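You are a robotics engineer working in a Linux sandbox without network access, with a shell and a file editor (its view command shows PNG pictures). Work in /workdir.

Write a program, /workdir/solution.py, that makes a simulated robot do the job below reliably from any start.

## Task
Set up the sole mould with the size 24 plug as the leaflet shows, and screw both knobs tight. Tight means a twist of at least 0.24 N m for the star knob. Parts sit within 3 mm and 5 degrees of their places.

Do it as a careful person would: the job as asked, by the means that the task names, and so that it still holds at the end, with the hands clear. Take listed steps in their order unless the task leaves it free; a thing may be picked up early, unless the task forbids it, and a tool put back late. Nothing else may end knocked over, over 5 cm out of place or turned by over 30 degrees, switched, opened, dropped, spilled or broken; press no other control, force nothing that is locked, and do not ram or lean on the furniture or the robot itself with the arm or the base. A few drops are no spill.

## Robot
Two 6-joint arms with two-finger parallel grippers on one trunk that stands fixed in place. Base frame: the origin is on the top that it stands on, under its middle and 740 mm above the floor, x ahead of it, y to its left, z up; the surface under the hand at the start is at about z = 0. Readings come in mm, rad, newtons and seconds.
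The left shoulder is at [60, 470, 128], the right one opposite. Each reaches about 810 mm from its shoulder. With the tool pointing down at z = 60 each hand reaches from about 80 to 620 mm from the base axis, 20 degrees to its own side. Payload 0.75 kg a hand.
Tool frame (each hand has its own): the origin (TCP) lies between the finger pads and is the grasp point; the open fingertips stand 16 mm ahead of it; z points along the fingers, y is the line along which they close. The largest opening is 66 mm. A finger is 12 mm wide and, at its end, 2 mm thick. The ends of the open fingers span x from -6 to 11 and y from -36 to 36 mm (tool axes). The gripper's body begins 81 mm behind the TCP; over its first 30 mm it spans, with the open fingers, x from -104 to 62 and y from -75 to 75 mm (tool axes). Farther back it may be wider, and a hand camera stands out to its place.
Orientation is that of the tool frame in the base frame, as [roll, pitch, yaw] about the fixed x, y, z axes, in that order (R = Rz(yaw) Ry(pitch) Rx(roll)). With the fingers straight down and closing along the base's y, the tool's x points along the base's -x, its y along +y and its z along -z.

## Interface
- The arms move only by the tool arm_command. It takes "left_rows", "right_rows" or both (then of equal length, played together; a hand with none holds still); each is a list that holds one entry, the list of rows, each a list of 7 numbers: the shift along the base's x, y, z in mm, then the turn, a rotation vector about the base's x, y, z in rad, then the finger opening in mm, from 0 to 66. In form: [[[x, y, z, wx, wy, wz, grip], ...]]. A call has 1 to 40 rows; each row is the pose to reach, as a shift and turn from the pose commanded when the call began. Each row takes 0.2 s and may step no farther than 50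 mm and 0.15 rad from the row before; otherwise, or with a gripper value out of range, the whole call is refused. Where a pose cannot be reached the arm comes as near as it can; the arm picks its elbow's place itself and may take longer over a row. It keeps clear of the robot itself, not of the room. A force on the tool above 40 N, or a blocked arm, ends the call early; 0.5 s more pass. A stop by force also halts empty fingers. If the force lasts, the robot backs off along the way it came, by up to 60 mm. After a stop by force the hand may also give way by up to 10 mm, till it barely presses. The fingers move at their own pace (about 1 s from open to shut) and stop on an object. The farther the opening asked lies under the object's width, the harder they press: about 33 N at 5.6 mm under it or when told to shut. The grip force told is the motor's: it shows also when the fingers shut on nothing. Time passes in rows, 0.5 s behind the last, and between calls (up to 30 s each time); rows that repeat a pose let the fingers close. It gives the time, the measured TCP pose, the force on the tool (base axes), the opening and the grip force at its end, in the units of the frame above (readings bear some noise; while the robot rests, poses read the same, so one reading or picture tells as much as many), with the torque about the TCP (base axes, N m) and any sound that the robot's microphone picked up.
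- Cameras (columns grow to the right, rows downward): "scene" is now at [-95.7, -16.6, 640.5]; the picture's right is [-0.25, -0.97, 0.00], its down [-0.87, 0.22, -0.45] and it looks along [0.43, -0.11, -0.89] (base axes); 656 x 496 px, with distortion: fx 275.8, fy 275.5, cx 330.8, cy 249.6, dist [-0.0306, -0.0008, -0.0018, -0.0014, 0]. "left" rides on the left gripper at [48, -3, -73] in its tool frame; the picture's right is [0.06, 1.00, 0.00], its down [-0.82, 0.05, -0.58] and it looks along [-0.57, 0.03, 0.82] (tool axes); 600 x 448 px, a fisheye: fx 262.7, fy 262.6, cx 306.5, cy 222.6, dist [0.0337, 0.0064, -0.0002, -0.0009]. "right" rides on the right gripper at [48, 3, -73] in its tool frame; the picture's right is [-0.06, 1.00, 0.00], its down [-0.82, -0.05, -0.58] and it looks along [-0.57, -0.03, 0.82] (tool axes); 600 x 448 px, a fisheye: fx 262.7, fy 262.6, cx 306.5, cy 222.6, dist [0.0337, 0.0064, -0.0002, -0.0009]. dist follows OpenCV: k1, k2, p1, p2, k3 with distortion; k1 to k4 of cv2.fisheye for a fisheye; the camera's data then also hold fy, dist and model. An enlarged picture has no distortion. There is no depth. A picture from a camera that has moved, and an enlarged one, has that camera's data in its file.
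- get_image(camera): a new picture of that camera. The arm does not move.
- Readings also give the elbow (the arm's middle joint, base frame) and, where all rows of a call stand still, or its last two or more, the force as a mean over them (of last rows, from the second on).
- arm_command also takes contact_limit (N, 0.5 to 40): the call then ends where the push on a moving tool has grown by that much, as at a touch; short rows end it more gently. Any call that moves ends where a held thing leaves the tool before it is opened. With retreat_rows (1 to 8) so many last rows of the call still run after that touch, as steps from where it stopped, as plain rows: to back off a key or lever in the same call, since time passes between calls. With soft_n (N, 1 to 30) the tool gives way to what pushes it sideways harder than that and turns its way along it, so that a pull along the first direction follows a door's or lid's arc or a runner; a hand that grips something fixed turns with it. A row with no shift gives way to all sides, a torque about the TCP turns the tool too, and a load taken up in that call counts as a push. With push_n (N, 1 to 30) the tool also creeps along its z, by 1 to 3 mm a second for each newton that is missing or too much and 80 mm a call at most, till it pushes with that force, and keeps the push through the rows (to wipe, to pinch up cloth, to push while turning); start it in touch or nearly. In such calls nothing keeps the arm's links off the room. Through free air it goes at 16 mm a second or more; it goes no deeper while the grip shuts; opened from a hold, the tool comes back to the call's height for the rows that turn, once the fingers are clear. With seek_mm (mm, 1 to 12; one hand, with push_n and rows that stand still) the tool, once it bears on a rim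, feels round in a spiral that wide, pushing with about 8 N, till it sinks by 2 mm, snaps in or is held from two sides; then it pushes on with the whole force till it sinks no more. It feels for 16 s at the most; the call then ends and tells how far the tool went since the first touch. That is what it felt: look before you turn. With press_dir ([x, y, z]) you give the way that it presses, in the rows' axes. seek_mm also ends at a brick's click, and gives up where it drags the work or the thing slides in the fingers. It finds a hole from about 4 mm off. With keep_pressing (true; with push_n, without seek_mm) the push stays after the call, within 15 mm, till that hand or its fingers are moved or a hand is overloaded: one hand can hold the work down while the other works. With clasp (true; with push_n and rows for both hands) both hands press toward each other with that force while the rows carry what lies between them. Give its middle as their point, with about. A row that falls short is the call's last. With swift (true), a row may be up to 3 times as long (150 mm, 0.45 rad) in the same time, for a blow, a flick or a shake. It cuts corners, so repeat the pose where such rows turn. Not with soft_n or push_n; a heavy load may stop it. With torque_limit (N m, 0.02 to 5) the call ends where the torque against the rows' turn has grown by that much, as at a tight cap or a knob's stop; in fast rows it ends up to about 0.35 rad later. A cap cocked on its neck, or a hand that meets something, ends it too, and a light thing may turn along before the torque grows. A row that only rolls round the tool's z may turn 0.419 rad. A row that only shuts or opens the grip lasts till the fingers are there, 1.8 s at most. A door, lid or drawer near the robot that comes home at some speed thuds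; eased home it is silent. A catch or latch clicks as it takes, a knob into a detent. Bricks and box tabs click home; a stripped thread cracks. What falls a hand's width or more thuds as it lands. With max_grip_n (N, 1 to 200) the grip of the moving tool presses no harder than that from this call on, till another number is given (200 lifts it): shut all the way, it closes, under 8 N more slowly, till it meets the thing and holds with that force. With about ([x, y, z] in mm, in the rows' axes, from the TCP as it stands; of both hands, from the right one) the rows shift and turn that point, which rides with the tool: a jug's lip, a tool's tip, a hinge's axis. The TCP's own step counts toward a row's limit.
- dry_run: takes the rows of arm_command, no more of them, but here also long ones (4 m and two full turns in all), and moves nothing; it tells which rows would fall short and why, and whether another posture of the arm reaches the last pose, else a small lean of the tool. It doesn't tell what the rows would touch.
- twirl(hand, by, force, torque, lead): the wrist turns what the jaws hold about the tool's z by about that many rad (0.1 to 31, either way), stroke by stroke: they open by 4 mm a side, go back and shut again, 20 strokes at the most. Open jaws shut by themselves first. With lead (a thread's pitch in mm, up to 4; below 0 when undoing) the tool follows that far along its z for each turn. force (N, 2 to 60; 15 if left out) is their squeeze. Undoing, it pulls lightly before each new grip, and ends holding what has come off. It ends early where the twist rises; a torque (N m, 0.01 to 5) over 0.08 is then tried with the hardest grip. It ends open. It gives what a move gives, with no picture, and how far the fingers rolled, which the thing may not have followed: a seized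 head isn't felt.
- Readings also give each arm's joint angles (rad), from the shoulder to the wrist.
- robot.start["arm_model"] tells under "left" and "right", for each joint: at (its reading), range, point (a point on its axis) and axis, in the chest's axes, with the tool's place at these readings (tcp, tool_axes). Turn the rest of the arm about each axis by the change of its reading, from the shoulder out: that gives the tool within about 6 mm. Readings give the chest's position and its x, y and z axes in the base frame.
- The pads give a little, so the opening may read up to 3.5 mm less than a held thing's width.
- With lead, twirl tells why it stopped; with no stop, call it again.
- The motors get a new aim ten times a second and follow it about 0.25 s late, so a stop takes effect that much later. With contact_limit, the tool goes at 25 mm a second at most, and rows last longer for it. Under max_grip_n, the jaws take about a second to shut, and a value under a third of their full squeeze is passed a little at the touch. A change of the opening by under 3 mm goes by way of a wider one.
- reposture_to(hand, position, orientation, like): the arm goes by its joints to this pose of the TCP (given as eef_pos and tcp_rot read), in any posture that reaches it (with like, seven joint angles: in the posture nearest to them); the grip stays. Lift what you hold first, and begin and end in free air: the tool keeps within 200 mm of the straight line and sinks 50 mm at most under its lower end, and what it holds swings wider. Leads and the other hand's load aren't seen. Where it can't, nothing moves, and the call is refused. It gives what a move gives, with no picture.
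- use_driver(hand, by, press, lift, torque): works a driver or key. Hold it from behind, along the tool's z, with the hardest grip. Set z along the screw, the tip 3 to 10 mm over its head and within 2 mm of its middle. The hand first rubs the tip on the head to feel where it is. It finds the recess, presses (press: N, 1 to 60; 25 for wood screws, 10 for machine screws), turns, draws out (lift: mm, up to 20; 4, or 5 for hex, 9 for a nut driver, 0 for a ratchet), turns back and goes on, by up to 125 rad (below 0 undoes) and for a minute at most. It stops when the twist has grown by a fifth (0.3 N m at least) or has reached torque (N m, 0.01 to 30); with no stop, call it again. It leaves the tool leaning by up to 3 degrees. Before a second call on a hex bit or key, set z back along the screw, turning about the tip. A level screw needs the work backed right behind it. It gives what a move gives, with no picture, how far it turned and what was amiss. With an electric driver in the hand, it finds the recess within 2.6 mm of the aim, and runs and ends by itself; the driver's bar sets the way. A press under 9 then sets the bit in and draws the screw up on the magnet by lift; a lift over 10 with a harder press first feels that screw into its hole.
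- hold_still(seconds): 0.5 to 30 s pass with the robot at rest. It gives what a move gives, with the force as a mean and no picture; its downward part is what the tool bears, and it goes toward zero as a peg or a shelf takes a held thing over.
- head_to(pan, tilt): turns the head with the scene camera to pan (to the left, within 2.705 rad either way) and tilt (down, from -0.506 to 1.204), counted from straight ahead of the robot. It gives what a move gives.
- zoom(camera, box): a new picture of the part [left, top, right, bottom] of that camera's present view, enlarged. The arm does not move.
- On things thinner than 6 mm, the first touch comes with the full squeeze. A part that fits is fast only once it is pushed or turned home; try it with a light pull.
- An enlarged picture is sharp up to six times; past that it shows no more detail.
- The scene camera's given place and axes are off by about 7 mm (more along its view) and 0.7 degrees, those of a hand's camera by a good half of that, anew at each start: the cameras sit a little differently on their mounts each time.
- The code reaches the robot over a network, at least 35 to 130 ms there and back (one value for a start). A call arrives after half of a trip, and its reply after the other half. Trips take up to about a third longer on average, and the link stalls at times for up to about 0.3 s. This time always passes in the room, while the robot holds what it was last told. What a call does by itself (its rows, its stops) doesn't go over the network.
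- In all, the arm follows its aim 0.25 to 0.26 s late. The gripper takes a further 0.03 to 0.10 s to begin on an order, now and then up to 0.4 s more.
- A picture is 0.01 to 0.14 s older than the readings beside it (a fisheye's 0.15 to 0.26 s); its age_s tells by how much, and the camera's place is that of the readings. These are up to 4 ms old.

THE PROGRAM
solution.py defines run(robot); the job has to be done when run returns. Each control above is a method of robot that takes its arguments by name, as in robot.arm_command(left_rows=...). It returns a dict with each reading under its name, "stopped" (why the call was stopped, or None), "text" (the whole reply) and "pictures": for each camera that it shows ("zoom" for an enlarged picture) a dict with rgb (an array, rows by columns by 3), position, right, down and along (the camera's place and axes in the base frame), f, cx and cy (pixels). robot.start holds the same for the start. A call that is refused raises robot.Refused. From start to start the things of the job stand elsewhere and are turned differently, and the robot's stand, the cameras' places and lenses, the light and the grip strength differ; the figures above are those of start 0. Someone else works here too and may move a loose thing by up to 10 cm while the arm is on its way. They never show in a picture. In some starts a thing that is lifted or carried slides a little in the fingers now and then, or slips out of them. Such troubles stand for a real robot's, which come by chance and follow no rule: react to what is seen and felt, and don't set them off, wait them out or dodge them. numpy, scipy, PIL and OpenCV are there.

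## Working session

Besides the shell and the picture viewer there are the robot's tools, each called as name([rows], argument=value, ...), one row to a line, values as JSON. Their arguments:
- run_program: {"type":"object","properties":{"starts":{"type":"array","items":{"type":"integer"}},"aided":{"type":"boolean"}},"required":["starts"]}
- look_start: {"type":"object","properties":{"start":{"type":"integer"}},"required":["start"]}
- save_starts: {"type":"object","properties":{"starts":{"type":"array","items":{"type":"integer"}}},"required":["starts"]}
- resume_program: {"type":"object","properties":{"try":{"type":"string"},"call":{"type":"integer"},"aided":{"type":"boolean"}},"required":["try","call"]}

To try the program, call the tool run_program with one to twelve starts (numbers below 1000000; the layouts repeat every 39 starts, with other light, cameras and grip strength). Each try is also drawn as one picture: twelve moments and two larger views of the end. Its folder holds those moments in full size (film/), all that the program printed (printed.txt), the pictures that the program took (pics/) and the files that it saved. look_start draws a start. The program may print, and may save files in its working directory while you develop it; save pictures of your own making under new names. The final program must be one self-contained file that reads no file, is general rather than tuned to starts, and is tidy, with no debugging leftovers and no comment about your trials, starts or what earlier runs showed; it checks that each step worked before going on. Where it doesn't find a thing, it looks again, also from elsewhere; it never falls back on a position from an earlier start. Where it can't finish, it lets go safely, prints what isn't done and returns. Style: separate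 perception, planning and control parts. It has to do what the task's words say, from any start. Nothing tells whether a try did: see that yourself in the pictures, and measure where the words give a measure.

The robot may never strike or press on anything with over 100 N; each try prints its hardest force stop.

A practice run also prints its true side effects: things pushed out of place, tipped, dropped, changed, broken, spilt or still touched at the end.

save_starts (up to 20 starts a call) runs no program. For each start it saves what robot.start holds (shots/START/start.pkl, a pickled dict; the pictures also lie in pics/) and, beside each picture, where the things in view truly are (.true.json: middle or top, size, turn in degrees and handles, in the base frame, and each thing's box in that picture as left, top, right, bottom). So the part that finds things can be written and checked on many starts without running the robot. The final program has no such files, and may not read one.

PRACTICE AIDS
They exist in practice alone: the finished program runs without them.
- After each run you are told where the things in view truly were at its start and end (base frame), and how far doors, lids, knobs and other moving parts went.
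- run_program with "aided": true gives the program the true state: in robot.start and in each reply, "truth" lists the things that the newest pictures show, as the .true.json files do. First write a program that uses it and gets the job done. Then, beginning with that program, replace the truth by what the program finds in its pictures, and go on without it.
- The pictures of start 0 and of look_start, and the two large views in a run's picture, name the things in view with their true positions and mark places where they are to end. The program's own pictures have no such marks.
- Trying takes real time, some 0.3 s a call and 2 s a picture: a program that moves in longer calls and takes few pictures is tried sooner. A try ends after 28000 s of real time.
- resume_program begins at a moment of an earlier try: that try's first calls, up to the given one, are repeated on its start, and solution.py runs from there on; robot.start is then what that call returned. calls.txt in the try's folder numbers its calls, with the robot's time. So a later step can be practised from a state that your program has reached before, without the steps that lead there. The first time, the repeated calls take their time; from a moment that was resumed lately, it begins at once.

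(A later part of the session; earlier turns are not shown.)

```bash
cd /workdir && cat src/80_job.py | head -520
```

```text
STEPS = ("heel", "toe", "waist", "plug", "ring", "top", "knob", "knob")
NAMES = {"heel": "heel insert", "toe": "toe insert", "waist": "waist insert", "plug": "size 24 plug",
         "ring": "ring plate", "top": "top plate", "knob": "star knob", "mould": "mould"}
# Where the hands wait, as x, distance to the side and z, and the head's pan and tilt, for each way of looking.
LOOKOUTS = (((290, 450, 300), 0.0, 1.0), ((130, 250, 330), -0.45, 1.0), ((130, 250, 330), 0.45, 1.0),
            ((400, 420, 330), 0.0, 1.2))
# Heel and toe go in a little short of their ends, and are then pushed there to make room for the waist.
END_PLAY = {"heel": -1.5, "toe": 0.6}
# How far a part's underside may seem to stand above its seat; a knob has only to be on its thread.
PROUD = {"knob": 10.5}
# The twist that is read on a tight knob, in N m: what is asked, plus the wrist's friction and a margin.
TIGHT = 0.42
# How far a knob sinks for each radian, and how far the wrist is wound either way.
LEAD, ROLL_LIMIT = 0.2, 2.78


def spiral(radius):
    """Sideways shifts that wind out to a radius and back to the middle."""
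    angle = np.linspace(0, 6 * np.pi, 25)[1:]
    share = np.clip(np.minimum(angle / 4.5, (angle[-1] - angle) / 3), 0, 1)
    return radius * share[:, None] * np.c_[np.cos(angle), np.sin(angle)]


class Job:
    def __init__(self, robot):
        self.robot = robot
        self.scene = Scene(robot)
        self.hands = [Hand(robot, side) for side in SIDES]
        self.planner = Planner(self.scene, self.hands)
        self.failed_grasps, self.wrong_plugs = [], []
        self.stale = True
        self.done = self.setbacks = 0
        # A fit to a picture that shows nothing of use ends in one of the last three.
        self.troubles = (Setback, robot.Refused, ValueError, IndexError, cv2.error)

    # -- Looking --

    def park(self, place=LOOKOUTS[0][0]):
        for hand in sorted(self.hands, key=lambda hand: hand.parked is not None):
            if hand.parked != place:
                pose = frame(fingers_down(np.pi), np.multiply(place, (1, -SIDES[hand.side], 1)))
                try:
                    path = self.planner.route(hand, pose)
                except Setback:
                    hand.lift(max(5.0, 200 - hand.pose[2, 3]))
                    hand.reposture(hand.joints_for(pose))
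                else:
                    hand.follow(path, pace=48)
                hand.parked = place

    def candidates(self, kind):
        things = [thing for thing in self.scene.all(kind) if not thing.seated]
        if kind == "plug":
            things = [plug for plug in things if all(norm(plug.place - place) > 8 for place in self.wrong_plugs)]
            return [plug for plug in sorted(things, key=lambda plug: plug.size)[-1:] if plug.size > -0.05]
        return things

    def find(self, kind):
        """The loose parts of a kind, after a look at the table with both arms out of the way."""
        for place, pan, tilt in LOOKOUTS:
            self.park(place)
            sight = self.scene.overlook(pan, tilt)
            if self.stale or self.scene.disturbed(sight) or not self.candidates(kind):
                self.scene.survey(sight)
            self.stale = not self.scene.all("mould")
            if not self.stale and kind in LARGE and not self.candidates(kind):
                self.scene.search_aloft(sight, kind)
            if not self.stale and kind in INSERTS and (self.setbacks or not self.candidates(kind)):
                self.scene.search_tumbled(sight, kind)
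            if not self.stale and self.candidates(kind):
                self.park()
                return self.candidates(kind)
        raise Setback(f"the {NAMES['mould' if self.stale else kind]} was not found")

    def wake(self, hand):
        """Before its first work, a hand gets its bearings over the mould."""
        if hand.eye.mount is not None:
            return
        for heading, height in ((0.7, 130), (-0.5, 110), (1.7, 120)):
            side = SIDES[hand.side]
            place = self.scene.mould.place + (-70, -90 * side, height)
            hand.follow(self.planner.route(hand, frame(fingers_down(np.pi + heading * side), place)))
            if hand.eye.mount is not None or hand.eye.find_mount(hand.opening):
                self.look(hand)
        if hand.eye.mount is None:
            raise Setback(f"the {hand.side} camera does not show the fingers")

    def loosen(self, target=None):
        """Allows for things having shifted a little since the last picture."""
        for thing in self.scene.things:
            fixed = thing.kind in ("mould", "leaflet")
            thing.cov = lying(0, 0) if fixed else lying(2.0, 0.03) if thing is target else lying(0.6, 0.008)

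    def look(self, hand, read=False):
        """Measures where the hand truly is and how it holds its part; with read, also how a plug's digits stand."""
        focus = (carry(hand.pose @ hand.held.pose, 15 * UP), 20) if read else None
        sight = hand.see(focus)
        if hand.held:
            hand.held.cov = np.diag(np.square([1.5, 0.7, 1.5, 0.03, 0.06, 0.03]))
            before = hand.held.pose
            if hand.held.rest and hand.held.kind == "knob":
                hand.held.free_spin(0.2)
            share = hand.eye.measure_held(sight, hand.held)
            if hand.held.rest and hand.held.kind in RESTS:
                hand.held.unspin(before)
            DEBUG and log("  held", round(share, 2), (difference(hand.held.pose, before) * [1, 1, 1, 57, 57, 57]).round(1))
            if share < 0.45 or not hand.holding:
                raise Setback(f"the {NAMES[hand.held.kind]} has slipped")
            if read:
                self.scene.read_size(View([], hand.eye.mount), sight.pictures[-1], hand.held)
        self.loosen()
        hand.eye.settle(sight, self.scene.things)

    def look_at(self, hand, thing, read=False):
        """Measures where a loose thing lies; with read, also the size on a plug."""
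        if thing.aloft:
            if not self.inspect(hand, thing, (1.5, 1.5, 1.5, 0.04, 0.04, 0.03)):
                raise Setback(f"the {NAMES[thing.kind]} is not where it was")
            return
        sight = hand.see((thing.place + 15 * UP, 20) if read else None)
        self.loosen(thing)
        if hand.eye.settle(sight, self.scene.things).get(thing, 0) < 0.55:
            raise Setback(f"the {NAMES[thing.kind]} is not where it was")
        if read:
            self.scene.read_size(sight, sight.pictures[-1], thing)
            if thing.size < 0:
                self.wrong_plugs.append(thing.place)
                raise Setback("the plug is of another size")

    def inspect(self, hand, thing, spread):
        """Measures also the height and tilt of a thing that was let go; tells whether it was seen."""
        sight, others = hand.see(), self.scene.besides(thing)
        self.loosen()
        hand.eye.settle(sight, others, [thing])
        thing.cov = spread if np.ndim(spread) == 2 else np.diag(np.square(spread))
        share = measure(View(sight.pictures, sight.pose), thing, others)
        DEBUG and log("  inspect", thing.kind, round(share, 2))
        return share > 0.45

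    # -- Picking and placing --

    def come_up_to(self, move, opening):
        hand, thing = move.hand, move.thing
        hand.grip = opening
        hand.follow(self.planner.route(hand, approach(thing.pose @ move.grasp.entry)[1]))
        self.look_at(hand, thing)

    def reach_in(self, hand, pose, grasp, pace=15.0):
        hand.lower(approach(pose @ grasp.entry, 16.0)[0])
        hand.sink(pose @ grasp.entry)
        if grasp.entry is not grasp.tool:
            hand.go(pose @ grasp.tool, pace=pace)

    def shove(self, move):
        hand, thing, grasp = move.hand, move.thing, move.grasp
        self.come_up_to(move, grasp.opening or OPEN)
        hand.set_grip(grasp.opening)
        hand.go(approach(thing.pose @ grasp.entry)[0])
        self.stale = True
        self.reach_in(hand, thing.pose, grasp, 3.0 if thing.kind in LARGE else 6.0)
        hand.go(*approach(shifted(hand.pose, -8 * unit((hand.pose - thing.pose @ grasp.entry)[:3, 3]))))
        hand.grip = OPEN

    def pick(self, move):
        hand, thing, grasp = move.hand, move.thing, move.grasp
        self.come_up_to(move, grasp.opening)
        hand.go(approach(thing.pose @ grasp.entry)[0])
        self.look_at(hand, thing, read=thing.kind == "plug" and not thing.rest)
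        self.failed_grasps.append((hand, grasp))
        self.reach_in(hand, thing.pose, grasp)
        DEBUG and log("  at", (difference(hand.pose, thing.pose @ grasp.tool) * [1, 1, 1, 57, 57, 57]).round(1))
        if norm(difference(hand.pose, thing.pose @ grasp.tool)[:3]) > 6:
            raise Setback(f"the fingers do not get down to the {NAMES[thing.kind]}")
        hand.set_grip(0)
        DEBUG and log("  gripped", hand.opening, grasp.width, hand.reply[hand.side + "_gripper_force"])
        if abs(hand.opening + 0.7 - grasp.width) > 3.5:
            raise Setback(f"the fingers missed the {NAMES[thing.kind]}")
        self.scene.things.remove(thing)
        hand.held, hand.grasp = thing, grasp
        rise, thing.aloft = RISE.get(thing.kind, 22.0) if thing.aloft else 22.0, False
        thing.pose = inverse(hand.pose) @ thing.pose
        thing.pose[1, 3] = inverse(grasp.tool)[1, 3]
        hand.go(*approach(hand.pose, rise))
        self.look(hand)
        self.failed_grasps.pop()

    def bring(self, hand, goal, rise):
        """Carries the held part to a place above its goal."""
        hand.follow(self.planner.route(hand, approach(goal @ inverse(hand.held.pose), rise)[1]), pace=25)
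        self.look(hand)

    def release(self, hand):
        """Lets go of the held part; returns it as a thing of the scene."""
        hand.trim = hand.trim * (not hand.laden)
        thing, hand.held = hand.held, None
        thing.pose = hand.pose @ thing.pose
        self.scene.things.append(thing)
        hand.set_grip(min(hand.grasp.opening, hand.opening + 12))
        return thing

    def put_down(self, hand, goal):
        """Sets the held part on the table."""
        self.bring(hand, goal, 22.0)
        hand.lower(hand.tool_for(goal, 20 if hand.laden else 8))
        self.look(hand)
        hand.descend(goal, -0.5, free=3)
        thing = self.release(hand)
        if thing.rest:
            self.stale = True
        else:
            thing.pose = flat(*thing.place[:2], yaw_of(thing.pose))
        hand.go(*approach(hand.pose))

    def aim_for(self, kind, goal):
        """The seat, made to suit the parts that lie around it."""
        if kind == "waist":
            mould = self.scene.mould.pose
            slack = [(inverse(mould @ SEATS[end]) @ self.scene.all(end)[0].pose)[0, 3] for end in ("heel", "toe")]
            return goal @ flat(np.clip(np.mean(slack), -1, 1), 0)
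        if kind == "plug":
            return self.scene.hole
        return goal @ flat(-END_PLAY.get(kind, 0), 0)

    def hover(self, hand, seat, height):
        """Brings the held part exactly over its seat."""
        for k in range(5):
            hand.lower(hand.tool_for(self.aim_for(hand.held.kind, seat), height))
            if k != 1:
                self.look(hand)
            miss = difference(hand.pose @ hand.held.pose, shifted(self.aim_for(hand.held.kind, seat), height * UP))
            DEBUG and log("  hover", (miss * [1, 1, 1, 57, 57, 57]).round(1), (hand.trim * 1000).round())
            if k > 1 and norm(miss[:2]) < (1.2 if hand.laden else 0.7) and abs(miss[2]) < (3 if hand.laden else 1.5):
                break

    def release_height(self, hand):
        """The height above its seat down to which the part can be led before the fingertips touch."""
        kind = hand.held.kind
        tips = np.concatenate([finger_points([(-2.3, 1, 16), (7.4, 1, 16)], hand.opening, side) for side in (-1, 1)])
        spare = carry(inverse(hand.held.pose), tips)[:, 2].min()
        return max(DROP[kind], RIMS[kind][-1] + 1.2 - spare)

    def is_past(self, hand, goal, rim):
        self.look(hand)
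        DEBUG and log("  rim %.1f low %.1f high %.1f" % (rim, *lowest_and_highest(hand.held.kind, hand.pose @ hand.held.pose, goal)),
                      (difference(hand.pose @ hand.held.pose, goal) * [1, 1, 1, 57, 57, 57]).round(1), hand.push)
        return lowest_and_highest(hand.held.kind, hand.pose @ hand.held.pose, goal)[1] < rim - 1

    def passes(self, hand, goal, rim, start):
        """Sinks a small part lightly past a rim, feeling around if it catches there; the first from a height start."""
        height = max(0 if hand.held.kind == "plug" else rim - 3.2, self.release_height(hand))
        tool = hand.tool_for(goal, height)
        if rim == RIMS[hand.held.kind][0]:
            hand.lower(tool, start - height, touching=True)
        else:
            hand.sink(tool)
        if self.is_past(hand, goal, rim):
            return True
        hand.sway(tool, spiral(1.5))
        return self.is_past(hand, goal, rim)

    def insert_small(self, hand, seat, attempt):
        """Leads an insert, the plug or a knob down into its seat; tells whether it went in."""
        kind = hand.held.kind
        height = RIMS[kind][0] + (5.0 if kind == "knob" else 3.5) + min(attempt, 3)
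        self.hover(hand, seat, height)
        goal = self.aim_for(kind, seat)
        if not all(self.passes(hand, goal, rim, height + 1.5) for rim in RIMS[kind]):
            return False
        hand.sink(hand.tool_for(goal, self.release_height(hand)))
        if kind in END_PLAY:
            hand.go(hand.tool_for(seat @ flat(2.0 * np.sign(END_PLAY[kind]), 0), self.release_height(hand)))
        return True

    def insert_plate(self, hand, seat):
        """Leads a plate down over the studs; once on them it only goes down, for it would jam if it were lifted."""
        studs, rim = RIMS[hand.held.kind]
        self.hover(hand, seat, studs + 16)
        hand.descend(seat, studs - 6, free=studs + 3)
        if not self.is_past(hand, seat, studs):
            return False
        posts, lowest = POST_TOP - seat[2, 3], self.release_height(hand)
        for _ in range(4):
            hand.descend(seat, lowest, free=posts + 2, reach=np.inf)
            if hand.height_above(seat) < 1.5 or self.is_past(hand, seat, rim + 0.5):
                break
            hand.sway(hand.tool_for(seat, max(lowest, hand.height_above(seat) - 6)), spiral(2.0))
        return True

    def insert(self, hand, seat):
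        """Brings the held part to its seat and into it, with a new start from above if it catches."""
        kind = hand.held.kind
        clear = RIMS[kind][0] + (24 if hand.laden else 10)
        goal = shifted(seat, DROP[kind] * UP)
        if kind == "top":
            # The plate hides the mould from the hand's camera, so this gets its bearings beside it first.
            self.bring(hand, shifted(goal, (-65, 0, 0)), RISE[kind] - 25)
        else:
            self.bring(hand, goal, RISE.get(kind, 22.0))
        hand.go(hand.tool_for(seat, clear))
        for attempt in range(5):
            self.look(hand, read=kind == "plug")
            if (self.planner.strain(hand, hand.tool_for(seat, 0)) == np.inf
                    or tilt_of(hand.grasp.tool @ hand.held.pose) > 0.35):
                break
            if self.insert_plate(hand, seat) if hand.laden else self.insert_small(hand, seat, attempt):
                DEBUG and log("  down", (difference(hand.pose @ hand.held.pose, seat) * [1, 1, 1, 57, 57, 57]).round(1), hand.push)
                return
            hand.lift(clear - lowest_and_highest(kind, hand.pose @ hand.held.pose, seat)[0])
        raise Setback(f"the {NAMES[kind]} does not go in")

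    def sits(self, thing):
        """Notes and tells whether a thing that was measured lies in its seat."""
        seat = min(self.seats(thing.kind), key=lambda seat: norm(seat[:3, 3] - thing.place))
        low, high = lowest_and_highest(thing.kind, thing.pose, seat)
        DEBUG and log("  sits", thing.kind, round(low, 1), round(high, 1), (difference(thing.pose, seat) * [1, 1, 1, 57, 57, 57]).round(1))
        level = -3 < low and high < PROUD.get(thing.kind, 2.5) and tilt_of(thing.pose) < 0.3
        straight = thing.kind in PERIOD or abs(wrapped(yaw_of(thing.pose) - yaw_of(seat))) < 0.08
        thing.seated = level and straight and norm((thing.place - seat[:3, 3])[:2]) < 2.8
        if thing.seated:
            height = (thing.pose if thing.kind == "knob" else seat)[2, 3]
            thing.pose = flat(*thing.place[:2], yaw_of(thing.pose), height)
        return thing.seated

    def plug_is_in(self, sight, plug):
        """Tells whether the plug's digits show flush with the waist insert, and if so notes how they stand."""
        flush = Thing("plug", self.scene.hole)
        self.scene.read_size(sight, sight.pictures[-1], flush)
        if flush.size > 0:
            plug.pose, plug.aloft = flush.pose, False
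        return flush.size > 0

    def turn_plug(self, hand, plug):
        """Turns the plug in its hole, under the fingertips, till its digits stand as the leaflet shows."""
        for _ in range(6):
            error = wrapped(yaw_of(plug.pose) - yaw_of(self.scene.mould.pose))
            DEBUG and log("  plug turned by %.1f" % np.degrees(error))
            if abs(error) < 0.045:
                plug.seated = True
                return
            tool = self.planner.over(hand, carry(plug.pose, plug.shape[0].top * UP))
            hand.grip = 8.0
            hand.go(shifted(tool, 20 * UP))
            for _ in range(2):
                hand.lower(shifted(tool, 4 * UP))
            hand.sink(shifted(tool, -2.5 * UP))
            hand.roll(np.clip(1.5 * error, -0.5, 0.5), 0.03)
            hand.lift(30)
            hand.set_grip(40)
            if not self.plug_is_in(self.close_up(hand, plug), plug):
                break
        raise Setback("the plug is turned in its hole")

    def close_up(self, hand, thing):
        """A sight with an enlarged picture of a thing whose pose is in doubt."""
        sight = hand.see((thing.middle + 5 * UP, RADIUS[thing.kind] + 20))
        self.loosen()
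        hand.eye.settle(sight, self.scene.besides(thing), [thing])
        return sight

    def leave(self, hand, seat):
        """Lets go of the part in its seat, and checks that it sits there."""
        thing = self.release(hand)
        thing.pose = flat(*thing.place[:2], yaw_of(thing.pose), seat[2, 3])
        hand.go(*approach(hand.pose, 16.0))
        if not (self.plug_is_in(self.close_up(hand, thing), thing) if thing.kind == "plug" else
                self.inspect(hand, thing, (0.8, 0.8, 1.2, 0.02, 0.02, 0.015)) and self.sits(thing)):
            raise Setback(f"the {NAMES[thing.kind]} does not sit in its place")
        return thing

    def visit(self, hand, tool, thing):
        """Looks closely at a part that may have fallen or lie on something; tells whether it is in its seat."""
        self.wake(hand)
        hand.grip = OPEN
        hand.follow(self.planner.route(hand, tool))
        if thing.kind in LARGE:
            if not self.inspect(hand, thing, thing.cov):
                raise Setback(f"the {NAMES[thing.kind]} is not where it seemed")
            return self.sits(thing)
        sight = self.close_up(hand, thing)
        if thing.kind == "plug" and thing.aloft and self.plug_is_in(sight, thing):
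            return True
        view = View(sight.pictures[1:], sight.pose)
        found = self.scene.identify(view, thing.kind, thing.middle, self.scene.besides(thing))
        if not found:
            raise Setback(f"the {NAMES[thing.kind]} is not where it seemed")
        vars(thing).update(vars(found))
        return thing.kind != "plug" and self.sits(thing)

    # -- The knobs --

    def start_knob(self, hand, seat):
        """Gives the held knob, which is on its stud, its first turn."""
        hand.roll(ROLL_LIMIT - hand.arm.sense * hand.joints[5], 0.3, torque=0.2)
        knob = self.release(hand)
        knob.pose = flat(*seat[:2, 3], yaw_of(knob.pose), knob.place[2])
        return knob

    def regrip(self, hand, knob):
        """Winds the open hand back and takes the knob again; returns how high that still stands."""
        for looked in (False, True):
            tools = [knob.pose @ grasp.tool for grasp in GRASPS["knob", 0] if slant(grasp.tool) < 0.05]
            rolls = [hand.arm.sense * hand.joints_for(tool)[5] for tool in tools]
            if not looked:
                choice = np.argmin([roll if roll > -ROLL_LIMIT else np.inf for roll in rolls])
                hand.roll(rolls[choice] - hand.arm.sense * hand.joints[5], 0.41)
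                if not self.inspect(hand, knob, (0.3, 0.3, 1.0, 0, 0, 0.06)):
                    raise Setback("the star knob is not on its stud")
        hand.lower(tools[choice], 3)
        hand.set_grip(0)
        if abs(hand.opening - GRASPS["knob", 0][0].width) > 3.5:
            raise Setback("the fingers missed the star knob")
        return knob.place[2] - PLATES_TOP

    def stroke(self, hand, pace):
        """Turns the gripped knob till the wrist is wound up, in small steps once it resists.

        Tells whether it has borne the tight twist at two readings in a row.
        """
        free = hand.roll(ROLL_LIMIT - 0.3 - hand.arm.sense * hand.joints[5], pace, torque=0.15)
        twists = [0.0, hand.twist]
        while (min(twists[-2:]) < TIGHT and (not free or twists[-1] > 0.15)
               and hand.arm.sense * hand.command[5] < ROLL_LIMIT + 0.15):
            hand.roll(0.05 if twists[-1] < TIGHT else 0.005, 0.1)
            twists.append(hand.twist)
        DEBUG and log("  stroke", free, np.round(twists, 2), hand.opening, hand.push)
        return min(twists[-2:]) >= TIGHT

    def tighten(self, hand, knob):
        """Screws the knob down stroke by stroke, and checks that it has come to bear on the plate."""
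        for _ in range(14):
            height = self.regrip(hand, knob)
            grip, before = inverse(hand.pose) @ knob.pose, hand.joints[5]
            tight = self.stroke(hand, 0.3 if height > 1.9 else 0.13)
            DEBUG and log("  from %.1f turned %.2f" % (height, abs(hand.joints[5] - before)))
            level = max(PLATES_TOP, knob.place[2] - LEAD * abs(hand.joints[5] - before))
            knob.pose = flat(*knob.place[:2], yaw_of(hand.pose @ grip), level)
            hand.set_grip(50)
            if tight:
                break
        else:
            raise Setback("the star knob does not get tight")
        seen = self.inspect(hand, knob, (0.3, 0.3, 1.0, 0, 0, 0.06))
        DEBUG and log("  tight at", knob.place[2] - PLATES_TOP)
        hand.go(*approach(hand.pose))
        if not seen or knob.place[2] > PLATES_TOP + 2:
            raise Setback("the star knob is stuck above the plate")
        knob.seated = knob.tight = True

    # -- The steps --

    def seats(self, kind):
        """The poses in which a part of a kind can be set in."""
        mould = self.scene.mould.pose
        if kind != "knob":
            return [mould @ SEATS[kind]]
        taken = [knob.place[:2] for knob in self.scene.all(kind) if knob.tight]
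        return [mould @ flat(*post, k * np.pi / 6, PLATES_TOP) for post in POSTS for k in range(12)
                if all(norm(carry(mould, (*post, 0))[:2] - place) > 10 for place in taken)]

    def plan(self, things):
        seats = self.seats(things[0].kind)
        moves = [self.planner.swivel(thing) for thing in things if thing.kind in LARGE and thing.aloft]
        if not any(moves):
            moves = [self.planner.righting(thing, self.failed_grasps) if thing.rest else
                     self.planner.transfer(thing, seats, self.failed_grasps) for thing in things]
        if not any(moves):
            moves = [self.planner.shove(thing) for thing in things]
        if not any(moves):
            raise Setback(f"the {NAMES[things[0].kind]} is out of reach")
        move = min(filter(None, moves), key=lambda move: move.cost)
        DEBUG and log("MOVE", move.thing.kind, move.hand.side, round(move.cost, 2), "w", move.grasp.width, "slant %.2f" % slant(move.thing.pose @ move.grasp.tool), "rest", round(move.thing.rest, 1), move.final, move.thing.place.round(), move.goal is not None and (round(tilt_of(move.goal), 1), move.goal[:2, 3].round()))
        return move

    def place_part(self, kind):
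        """Takes a part to its seat, by way of the table where one grasp cannot do it; returns hand and part."""
        for _ in range(9):
            things = self.find(kind)
            doubtful = [thing for thing in things if thing.aloft or thing.rest or (self.setbacks and kind in INSERTS)]
            if doubtful:
                things = doubtful[:1]
                hand, tool = self.planner.viewpoint(things[0])
                if self.visit(hand, tool, things[0]):
                    return hand, things[0]
                self.park()
            move = self.plan(things)
            self.wake(move.hand)
            if move.goal is None:
                self.shove(move)
                continue
            self.pick(move)
            if move.final:
                self.insert(move.hand, move.goal)
                return move.hand, (self.start_knob if kind == "knob" else self.leave)(move.hand, move.goal)
            self.put_down(move.hand, move.goal)
        raise Setback(f"the {NAMES[kind]} cannot be brought to the mould")

    def fit_part(self, kind):
        hand, thing = self.place_part(kind)
        if kind == "knob":
            self.tighten(hand, thing)
        elif kind == "plug":
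            self.turn_plug(hand, thing)

    def let_go(self, hand):
        """Brings a hand out of its work, and sets down on the table what it still holds."""
        if hand.held and hand.holding:
            kind = hand.held.kind
            hand.lift(max(5.0, 75 - (hand.pose @ hand.held.pose)[2, 3]))
            lying_there = Thing(kind, hand.pose @ hand.held.pose)
            spot = self.planner.relay_spot(lying_there, (hand, hand.grasp), (hand, hand.grasp))
            if spot is not None:
                self.put_down(hand, spot)
                return
        hand.held = None
        if hand.parked is None:
            hand.set_grip(min(OPEN, max(hand.grip, hand.opening + 12)))
            hand.lift(max(5.0, 100 - hand.pose[2, 3]))

    def recover(self):
        self.stale = True
```

```bash
cd /workdir && sed -n 520,700p src/80_job.py; cat src/90_main.py; cat dev/lg.sh dev/off.py dev/rs.sh dev/ck.py
```

```text
        self.stale = True
        for hand in self.hands:
            for _ in range(3):
                try:
                    self.let_go(hand)
                    break
                except self.troubles as why:
                    DEBUG and TRACE()
                    print("While letting go:", why)

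    def work(self):
        """Does the steps in their order, each with several attempts; tells whether all were done."""
        while self.done < len(STEPS) and self.setbacks < 8:
            try:
                self.fit_part(STEPS[self.done])
                print("Done:", NAMES[STEPS[self.done]])
                self.done, self.setbacks = self.done + 1, 0
                self.failed_grasps.clear()
                DEBUG and CHECKPOINT(self)
            except self.troubles as why:
                DEBUG and TRACE()
                print("Setback:", why)
                self.setbacks += 1
                self.recover()
        return self.done == len(STEPS)


def run(robot):
    job = Job(robot)
    if not job.work():
        print("Not done:", ", ".join(NAMES[kind] for kind in STEPS[job.done:]))
    try:
        job.park()
    except job.troubles as why:
        print("The hands are not parked:", why)
#!/bin/bash
# lg.sh run from to [width]
awk -v a=$2 -v b=$3 '$1+0>=a && $1+0<=b' /workdir/runs/$1/log.txt | grep -v "^ *[0-9]* \(ring\|top\|tin\|plug\|knob\|heel\|toe\|waist\|mould\) [01]" | cut -c1-${4:-150}
from lib import *
exec(open('/workdir/src/90_main.py').read());exec(open('/workdir/dev/ck.py').read());log=print=_print
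cv2.setNumThreads(1)
class R:
    Refused=KeyError
    def dry_run(s,**k): return {'text':'every row'}
def offline(path): return load('/workdir/runs/'+path+'.pkl',R())
#!/bin/bash
# rs.sh 031_start1/ck4 [call] [stop] [extra files]
cd /workdir; echo "RESUME='$1';CALL=${2:-0};STOP=${3:-0}" > /tmp/r.py; dev/build.sh dev/ck.py /tmp/r.py ${@:4} dev/rs.py; grep -h "CHECKPOINT $(basename $1) " runs/$(dirname $1)/*.txt | head -1

import pickle,os,time,signal
np.set_printoptions(precision=2,suppress=True,linewidth=200)
class Counting:
    def __init__(s,r,n=0): s.r=r;s.n=n;s.start=r.start;s.Refused=r.Refused
    def __getattr__(s,k):
        f=getattr(s.r,k)
        def g(**a):
            s.n+=1
            signal.setitimer(signal.ITIMER_VIRTUAL,150)
            if s.n>4000: os._exit(3)
            r=f(**a)
            if k=='get_image' and 'truth' in r: s.truth=r['truth']
            return r
        return g
def CHECKPOINT(j,name=None):
    robot=j.robot;name=name or 'ck%d'%j.done
    class P(pickle.Pickler):
        def persistent_id(s,o):
            if o is robot: return 'robot'
            if isinstance(o,type) and globals().get(o.__name__) is o: return ('c',o.__name__)
            if isinstance(o,Prism):
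                for k,v in SHAPES.items():
                    for i,p in enumerate(v):
                        if p is o: return ('p',k,i)
    log('CHECKPOINT',name,robot.n,max(h.reply['time_s'] for h in j.hands),'real %.0f'%(time.time()-T0))
    with open(name+'.pkl','wb') as f: P(f).dump((j,robot.n))
def load(path,robot):
    class U(pickle.Unpickler):
        def find_class(s,m,n): return robot.Refused if n=='Refused' else super().find_class(m,n)
        def persistent_load(s,i): return robot if i=='robot' else globals()[i[1]] if i[0]=='c' else SHAPES[i[1]][i[2]]
    j,robot.n=U(open(path,'rb')).load();return j
T0=time.time()
_print=print
def log(*a,**k):
    with open('log.txt','a') as f: _print('%4d'%(ROBOT[0].n if ROBOT else 0),*a,**k,file=f)
def print(*a,**k):
    log(*a,**k)
    if str(a[0])!='Done:': _print('%4d'%(ROBOT[0].n if ROBOT else 0),' '.join(map(str,a))[:110])
ROBOT=[]
_run=run
def run(robot):
    robot=Counting(robot);ROBOT.append(robot);_run(robot)
def resume(robot,path):
    robot=Counting(robot);ROBOT.append(robot);return load('/workdir/runs/'+path+'.pkl',robot)
_load=load
def load(path,robot):
    j=_load(path,robot)
    for t in j.scene.things:
        for k,v in (('aloft',False),('rest',0.0),('tight',False)): t.__dict__.setdefault(k,v)
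    for h in j.hands: h.__dict__.setdefault('rested',False)
    j.__dict__.setdefault('setbacks',0);j.__dict__.setdefault('troubles',(Setback,robot.Refused,ValueError,IndexError,cv2.error));j.scene.__dict__.setdefault('first_sight',j.scene.sight)
    return j

_look=Job.look
def _l(j,hand,read=False):
    _look(j,hand,read)
    tr=getattr(j.robot,'truth',None) if 'truth' in j.robot.__dict__ else None
    if tr and hand.held:
        p=hand.pose@hand.held.pose;m=carry(p,(0,0,{'top':21,'knob':13.5}.get(hand.held.kind,SHAPES[hand.held.kind][0].top/2)))
        c=[t for t in tr if 'centre' in t and norm(np.array(t['centre'])-m)<25]
        if c:
            t=min(c,key=lambda t:norm(np.array(t['centre'])-m));log('    TRUE',t['name'][:5],np.array(t['centre']),'mine-true',(m-t['centre']).round(1),'yaw',t.get('yaw'),round(np.degrees(yaw_of(p)),1))
Job.look=_l

def TRACE():
    import sys,traceback
    if not isinstance(sys.exc_info()[1],Setback): print('EXC',repr(sys.exc_info()[1]));log(traceback.format_exc())
```

```bash
cd /workdir && ls runs/060_start51; grep -n "plug turned\|Setback\|MOVE\|Done\| at \[" runs/060_start51/log.txt | cut -c1-200
```

```text
calls.txt
ck1.pkl
ck2.pkl
ck3.pkl
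ck4.pkl
ck5.pkl
ck6.pkl
ck7.pkl
ck8.pkl
film
film.png
log.txt
pics
printed.txt
solution.py
16:  19 MOVE heel left 0.0 w 48.8 slant 0.00 rest 0.0 True [214. 136.  -0.] (np.float64(0.0), array([359.,  85.]))
23:  46   at [-0.2 -0.8  0.5  0.  -0.1 -0.1]
51:  84 Done: heel insert
53:  89 MOVE toe left 0.23 w 61.5 slant 0.15 rest 0.0 True [320. 222.   0.] (np.float64(0.0), array([358., -13.]))
56: 103   at [-0.7 -1.  -0.4  0.   0.2  0. ]
84: 140 Done: toe insert
86: 145 MOVE waist left 0.45 w 52.0 slant 0.15 rest 0.0 True [482.  94.  -0.] (np.float64(0.0), array([358.,  41.]))
89: 158   at [-0.2 -0.2 -1.5 -0.1  0.   0. ]
121: 198 Done: waist insert
123: 203 MOVE plug right 0.45 w 17.8 slant 0.30 rest 0.0 True [ 214. -238.   -0.] (np.float64(0.0), array([358.,  42.]))
131: 231   at [ 0.3  0.1  0.3 -0.1 -0.1 -0.1]
160: 269   plug turned by -2.8
163: 286   plug turned by -2.8
166: 303   plug turned by -2.9
169: 320   plug turned by -4.0
170: 328 Setback: the right arm was stopped: stopped (right hand): the force on the tool passed its limit at 44 N (the readings are from after the stop); the commanded pose is now the measured one
201: 369   plug turned by -4.6
204: 386   plug turned by 2.4
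205: 386 Done: size 24 plug
207: 392 MOVE ring left 0.0 w 24.5 slant 0.00 rest 0.0 True [319. 427.  -0.] (np.float64(0.0), array([359.,  31.]))
210: 405   at [ 0.1 -0.5  0.4  0.1  0.4 -0.1]
259: 466 Done: ring plate
261: 471 MOVE top right 0.47 w 21.0 slant 0.30 rest 0.0 True [ 440. -217.    0.] (np.float64(0.0), array([359.,  31.]))
264: 484   at [132.6  93.1  54.1   5.7   1.6   1.7]
265: 484 Setback: the fingers do not get down to the top plate
289: 511 MOVE top right 0.5 w 21.0 slant 0.30 rest 0.0 True [ 441. -217.    0.] (np.float64(0.0), array([359.,  31.]))
292: 524   at [ 4.9  7.8  6.   1.1 -0.4 -0.8]
293: 524 Setback: the fingers do not get down to the top plate
302: 537 MOVE top right 0.67 w 21.0 slant 0.45 rest 0.0 True [ 404. -239.    0.] (np.float64(0.0), array([359.,  31.]))
305: 550   at [-1.1  0.3 -0.7 -0.1 -0.1  0. ]
350: 600 Done: top plate
352: 608 MOVE knob right 0.19 w 34.5 slant 0.00 rest 0.0 True [ 288. -167.   -0.] (np.float64(0.0), array([395., -55.]))
355: 621   at [-0.4  0.6 -0.2 -0.1  0.1  0.1]
412: 740 Done: star knob
414: 748 MOVE knob right 1.71 w 34.5 slant 0.15 rest 0.0 False [ 159. -291.   -0.] (np.float64(0.0), array([205.,   0.]))
417: 761   at [-0.8  0.5 -0.3 -0.2  0.2  0.3]
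432: 790 MOVE knob left 0.0 w 34.5 slant 0.00 rest 0.0 True [204.   2.   0.] (np.float64(0.0), array([323., 118.]))
435: 803   at [-0.7 -0.2  0.   0.4  0.4  0.2]
496: 932 Done: star knob
```

```bash
cd /workdir && export OMP_NUM_THREADS=1 OPENBLAS_NUM_THREADS=1; dev/lg.sh 060_start51 250 392 170; dev/lg.sh 060_start51 466 552 170; sed -n 266,335p runs/060_start51/calls.txt | cut -c1-220
```

```text
 252   hover [ 0.8  0.3  0.2 -0.2  0.   0.2] [ 2.  1.  2. -3. -2.  1.]
 257   held 0.88 [ 0.1 -0.  -0.4 -0.  -0.2  0. ]
 257   settle 1 [ 0.1  0.1 -0.2  0.  -0.1 -0. ] ring 1.00/21 top 0.83/55 mould 0.83/191 heel 0.94/33 toe 0.95/149 waist 0.97/91
 257     TRUE size  [364.  40.  45.] mine-true [-5.9  1.6 -0.2] yaw -90.0 -90.5
 257   hover [-0.   0.2  0.1  0.3 -0.  -0. ] [ 2.  1.  2. -4. -1.  1.]
 262   held 0.81 [ 0.2  0.1 -0.2 -0.1  0.3  0. ]
 262   settle 1 [-0.1 -0.   0.6  0.1 -0.1 -0. ] ring 1.00/16 top 0.86/47 mould 0.82/179 heel 0.93/33 toe 0.93/143 waist 0.97/79
 262     TRUE size  [363.  40.  36.] mine-true [-5.1  1.1  0.7] yaw -90.0 -90.6
 262   rim 15.7 low 11.2 high 11.3 [-0.3 -0.4 11.2  0.1  0.4 -0.1] 0.6
 264   down [ 0.5 -0.4 10.9  0.  -0.2 -0.1] 4.0
 269   settle 1 [ 0.3 -0.2 -0.2 -0.   0.1 -0. ] ring 0.99/40 top 0.87/79 mould 0.81/235 heel 0.91/98 toe 0.97/160 waist 0.59/322
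 269   refind waist 0.85 [ 0.2  2.1 -0.  -0.   0.  -0.2]
 269 {23: (0.76, 1.6), 24: (0.95, -2.8), 25: (0.73, -6.0)}
 269   plug turned by -2.8
 286   settle 1 [-0.3 -1.  -0.5  0.1  0.   0.1] top 0.85/86 mould 0.78/203 heel 0.96/73 toe 0.94/151 waist 0.89/291
 286 {23: (0.75, 0.6), 24: (0.96, -2.8), 25: (0.73, -5.9)}
 286   plug turned by -2.8
 303   settle 1 [ 0.  -0.1 -0.1  0.   0.  -0. ] top 0.84/77 mould 0.81/197 heel 0.96/71 toe 0.95/146 waist 0.90/294
 303 {23: (0.75, 0.8), 24: (0.96, -2.9), 25: (0.73, -5.8)}
 303   plug turned by -2.9
 320   settle 1 [ 0.1 -0.3 -0.1  0.1 -0.   0. ] top 0.80/57 mould 0.77/217 heel 0.95/88 toe 0.94/160 waist 0.89/307
 320 {23: (0.75, -0.8), 24: (0.96, -4.0), 25: (0.73, -7.1)}
 320   plug turned by -4.0
 328 Setback: the right arm was stopped: stopped (right hand): the force on the tool passed its limit at 44 N (the readings are from after the stop); the commanded pose i
 332   dry: right hand would fall short: row 4 (row 4: joint 5 at its end (1 is at the shoulder); short by 9.0 mm and 0.017 rad; no clear posture reaches the last pose fr
 333   dry: right hand would fall short: row 5 (row 5: joint 5 at its end (1 is at the shoulder); short by 21.0 mm and 0.0 rad; no clear posture reaches the last pose fro
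 334   dry: right hand would fall short: row 5 (row 5: joint 5 at its end (1 is at the shoulder); short by 11.0 mm and 0.0 rad; no clear posture reaches the last pose fro
 335   dry: right hand would fall short: row 4, 5 (row 4: joint 5 at its end (1 is at the shoulder); short by 7.0 mm and 0.017 rad; no clear posture reaches the last pose
 336   dry: right hand would fall short: row 6 (row 6: joint 5 at its end (1 is at the shoulder); short by 8.0 mm and 0.0 rad; no clear posture reaches the last pose from
 337   dry: right hand would fall short: row 5 (row 5: joint 5 at its end (1 is at the shoulder); short by 21.0 mm and 0.0 rad; no clear posture reaches the last pose fro
 338   dry: right hand would fall short: row 5 (row 5: joint 5 at its end (1 is at the shoulder); short by 6.0 mm and 0.0 rad; no clear posture reaches the last pose from
 339   dry: right hand would fall short: row 5 (row 5: joint 5 at its end (1 is at the shoulder); short by 11.0 mm and 0.0 rad; no clear posture reaches the last pose fro
 340   dry: right hand would fall short: row 5 (row 5: joint 5 at its end (1 is at the shoulder); short by 8.0 mm and 0.0 rad; no clear posture reaches the last pose from
 341   dry: right hand would fall short: row 5 (row 5: joint 5 at its end (1 is at the shoulder); short by 6.0 mm and 0.0 rad; no clear posture reaches the last pose from
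 342   dry: right hand would fall short: row 7 (row 7: joint 5 at its end (1 is at the shoulder); short by 6.0 mm and 0.0 rad; no clear posture reaches the last pose from
 343   dry: right hand would fall short: row 5 (row 5: joint 5 at its end (1 is at the shoulder); short by 7.0 mm and 0.0 rad; no clear posture reaches the last pose from
 344   dry: right hand would fall short: row 7 (row 7: joint 5 at its end (1 is at the shoulder); short by 6.0 mm and 0.0 rad; no clear posture reaches the last pose from
 345   dry: right hand would fall short: row 8 (row 8: joint 5 at its end (1 is at the shoulder); short by 8.0 mm and 0.0 rad; no clear posture reaches the last pose from
 345   ROUTE tight -inf
 355 {23: (0.97, -90.1), 24: (0.78, -96.0), 25: (0.88, -91.5)}
 356 {23: (0.89, -89.3), 24: (0.74, -84.8), 25: (0.97, -90.7)}
 358 {23: (0.27, 171.7), 24: (0.27, 171.1), 25: (0.28, 170.3)}
 359 {23: (0.43, -146.7), 24: (0.48, 39.4), 25: (0.44, -147.2)}
 369   settle 1 [ 0.3  0.1  0.4  0.  -0.  -0. ] mould 0.86/260 heel 0.92/133 toe 0.92/148 waist 0.86/337 top 0.94/66 knob 0.90/25 plug 0.94/30
 369 {23: (0.71, -1.7), 24: (0.91, -4.6), 25: (0.68, -6.4)}
 369   plug turned by -4.6
 386   settle 1 [ 0.2 -0.   0.1 -0.  -0.1 -0. ] mould 0.85/213 heel 0.90/125 toe 0.90/141 waist 0.84/358 top 0.98/55
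 386 {23: (0.74, 5.8), 24: (0.94, 2.4), 25: (0.72, -0.2)}
 386   plug turned by 2.4
 386 Done: size 24 plug
 386 CHECKPOINT ck4 386 435.0 real 551
 392 MOVE ring left 0.0 w 24.5 slant 0.00 rest 0.0 True [319. 427.  -0.] (np.float64(0.0), array([359.,  31.]))
 466   settle 1 [ 0.1  0.1  0.1  0.1  0.  -0. ] mould 0.71/110 heel 0.97/58 toe 0.91/58 waist 0.93/80 top 0.80/72 knob 0.98/54 plug 0.94/29 plug 0.97/28 plug 0.87/31
 466   inspect ring 0.99
 466   sits ring -0.3 0.7 [-0.2  0.1  0.2 -0.2 -0.2 -0.2]
 466 Done: ring plate
 466 CHECKPOINT ck5 466 534.6 real 648
 471 MOVE top right 0.47 w 21.0 slant 0.30 rest 0.0 True [ 440. -217.    0.] (np.float64(0.0), array([359.,  31.]))
 475   settle 1 [-0.7  0.3 -0.4  0.   0.2 -0.1] mould 0.91/49 top 0.91/133 knob 0.97/53 tin 0.72/71 ring 0.97/28
 478   settle 1 [-0.2  0.4 -0.2 -0.1  0.  -0.2] mould 0.91/59 top 0.93/110 knob 0.95/43 tin 0.39/83 ring 0.92/38
 484   at [132.6  93.1  54.1   5.7   1.6   1.7]
 484 Setback: the fingers do not get down to the top plate
 487   dry: right hand would fall short: row 5, 6 (row 5: joint 5 at its end (1 is at the shoulder); short by 32.0 mm and 0.087 rad; no clear posture reaches the last pos
 488   dry: right hand would fall short: row 6, 7, 8 (row 6: joint 5 at its end (1 is at the shoulder); short by 62.0 mm and 0.175 rad; no clear posture reaches the last 
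 489   dry: right hand would fall short: row 6, 7, 8 (row 6: joint 5 at its end (1 is at the shoulder); short by 70.0 mm and 0.209 rad; no clear posture reaches the last 
 490   dry: right hand would fall short: row 6, 7, 8 (row 6: joint 5 at its end (1 is at the shoulder); short by 52.0 mm and 0.157 rad; no clear posture reaches the last 
 491   dry: right hand would fall short: row 6, 7, 8 (row 6: joint 5 at its end (1 is at the shoulder); short by 12.0 mm and 0.035 rad; no clear posture reaches the last 
 492   dry: right hand would fall short: row 6, 7, 8 (row 6: joint 5 at its end (1 is at the shoulder); short by 62.0 mm and 0.175 rad; no clear posture reaches the last 
 493   dry: right hand would fall short: row 6, 7, 8 (row 6: joint 5 at its end (1 is at the shoulder); short by 23.0 mm and 0.07 rad; no clear posture reaches the last p
 494   dry: right hand would fall short: row 6, 7, 8 (row 6: joint 5 at its end (1 is at the shoulder); short by 70.0 mm and 0.209 rad; no clear posture reaches the last 
 495   dry: right hand would fall short: row 6, 7, 8 (row 6: joint 5 at its end (1 is at the shoulder); short by 35.0 mm and 0.122 rad; no clear posture reaches the last 
 496   dry: right hand would fall short: row 6, 7, 8 (row 6: joint 5 at its end (1 is at the shoulder); short by 23.0 mm and 0.07 rad; no clear posture reaches the last p
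 497   dry: right hand would fall short: row 7, 8, 9 (row 7: joint 5 at its end (1 is at the shoulder); short by 19.0 mm and 0.07 rad; no clear posture reaches the last p
 498   dry: right hand would fall short: row 7, 8, 9 (row 7: joint 5 at its end (1 is at the shoulder); short by 29.0 mm and 0.105 rad; no clear posture reaches the last 
 499   dry: right hand would fall short: row 9, 10 (row 9: joint 5 at its end (1 is at the shoulder); short by 25.0 mm and 0.0 rad; no clear posture reaches the last pose
 500   dry: right hand would fall short: row 4, 5, 6, 9, 10, 11, 12 (row 4: joint 5 at its end (1 is at the shoulder); short by 37.0 mm and 0.209 rad; no clear posture re
 500   ROUTE tight -inf
 509 {23: (0.97, -89.8), 24: (0.78, -95.7), 25: (0.88, -91.3)}
 510 {23: (0.89, -89.3), 24: (0.73, -85.4), 25: (0.97, -90.7)}
 511 MOVE top right 0.5 w 21.0 slant 0.30 rest 0.0 True [ 441. -217.    0.] (np.float64(0.0), array([359.,  31.]))
 515   settle 1 [-0.5  0.7 -0.3 -0.1 -0.   0. ] mould 0.98/109 toe 0.99/21 ring 0.99/130 top 0.95/112
 518   settle 1 [-0.2  0.2  0.1 -0.1 -0.1 -0. ] mould 0.96/103 ring 0.99/122 top 0.94/106
 524   at [ 4.9  7.8  6.   1.1 -0.4 -0.8]
 524 Setback: the fingers do not get down to the top plate
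 535 {23: (0.97, -90.2), 24: (0.78, -96.0), 25: (0.88, -91.6)}
 536 {23: (0.89, -89.4), 24: (0.74, -85.0), 25: (0.97, -90.7)}
 537 MOVE top right 0.67 w 21.0 slant 0.45 rest 0.0 True [ 404. -239.    0.] (np.float64(0.0), array([359.,  31.]))
 541   settle 1 [-0.  -0.1 -0.2  0.   0.1 -0. ] top 0.99/168 knob 0.97/55 knob 0.95/63 plug 0.93/33
 544   settle 1 [-0.1 -0.1  0.2  0.   0.1  0.1] top 1.00/163 knob 0.95/42 knob 0.92/80 plug 0.88/34
 550   at [-1.1  0.3 -0.7 -0.1 -0.1  0. ]
 551   gripped 21.8 21.0 20.9
266 304.4 s arm_command
267 305.5 s hold_still
268 305.6 s get_image
269 305.6 s zoom
270 308.5 s arm_command
271 309.3 s reposture_to
272 310.3 s hold_still
273 311.1 s reposture_to
274 312.2 s hold_still
275 313.0 s reposture_to
276 314.1 s hold_still
277 314.9 s reposture_to
278 316.0 s hold_still
279 317.0 s reposture_to
280 318.0 s hold_still
281 319.4 s arm_command
282 321.0 s arm_command
283 322.4 s arm_command
284 323.4 s hold_still
285 323.5 s get_image
286 323.6 s zoom
287 325.9 s arm_command
288 326.7 s reposture_to
289 327.8 s hold_still
290 328.6 s reposture_to
291 329.6 s hold_still
292 330.6 s reposture_to
293 331.6 s hold_still
294 332.4 s reposture_to
295 333.5 s hold_still
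296 334.4 s reposture_to
297 335.5 s hold_still
298 336.8 s arm_command
299 338.4 s arm_command
300 339.8 s arm_command
301 340.8 s hold_still
302 340.9 s get_image
303 341.0 s zoom
304 343.1 s arm_command
305 344.1 s reposture_to
306 345.2 s hold_still
307 346.0 s reposture_to
308 347.1 s hold_still
309 348.3 s reposture_to
310 349.3 s hold_still
311 350.2 s reposture_to
312 351.2 s hold_still
313 352.4 s reposture_to
314 353.4 s hold_still
315 354.8 s arm_command
316 358.6 s arm_command
317 360.0 s arm_command
318 361.0 s hold_still
319 361.1 s get_image
320 361.2 s zoom
321 365.4 s arm_command
322 366.2 s reposture_to
323 367.3 s hold_still
324 368.1 s reposture_to
325 369.2 s hold_still
326 371.2 s reposture_to
327 372.4 s hold_still
328 373.5 s reposture_to
329 375.5 s arm_command
330 384.1 s arm_command
331 386.5 s arm_command
332 386.6 s dry_run
333 386.9 s dry_run
334 387.0 s dry_run
335 387.3 s dry_run
```

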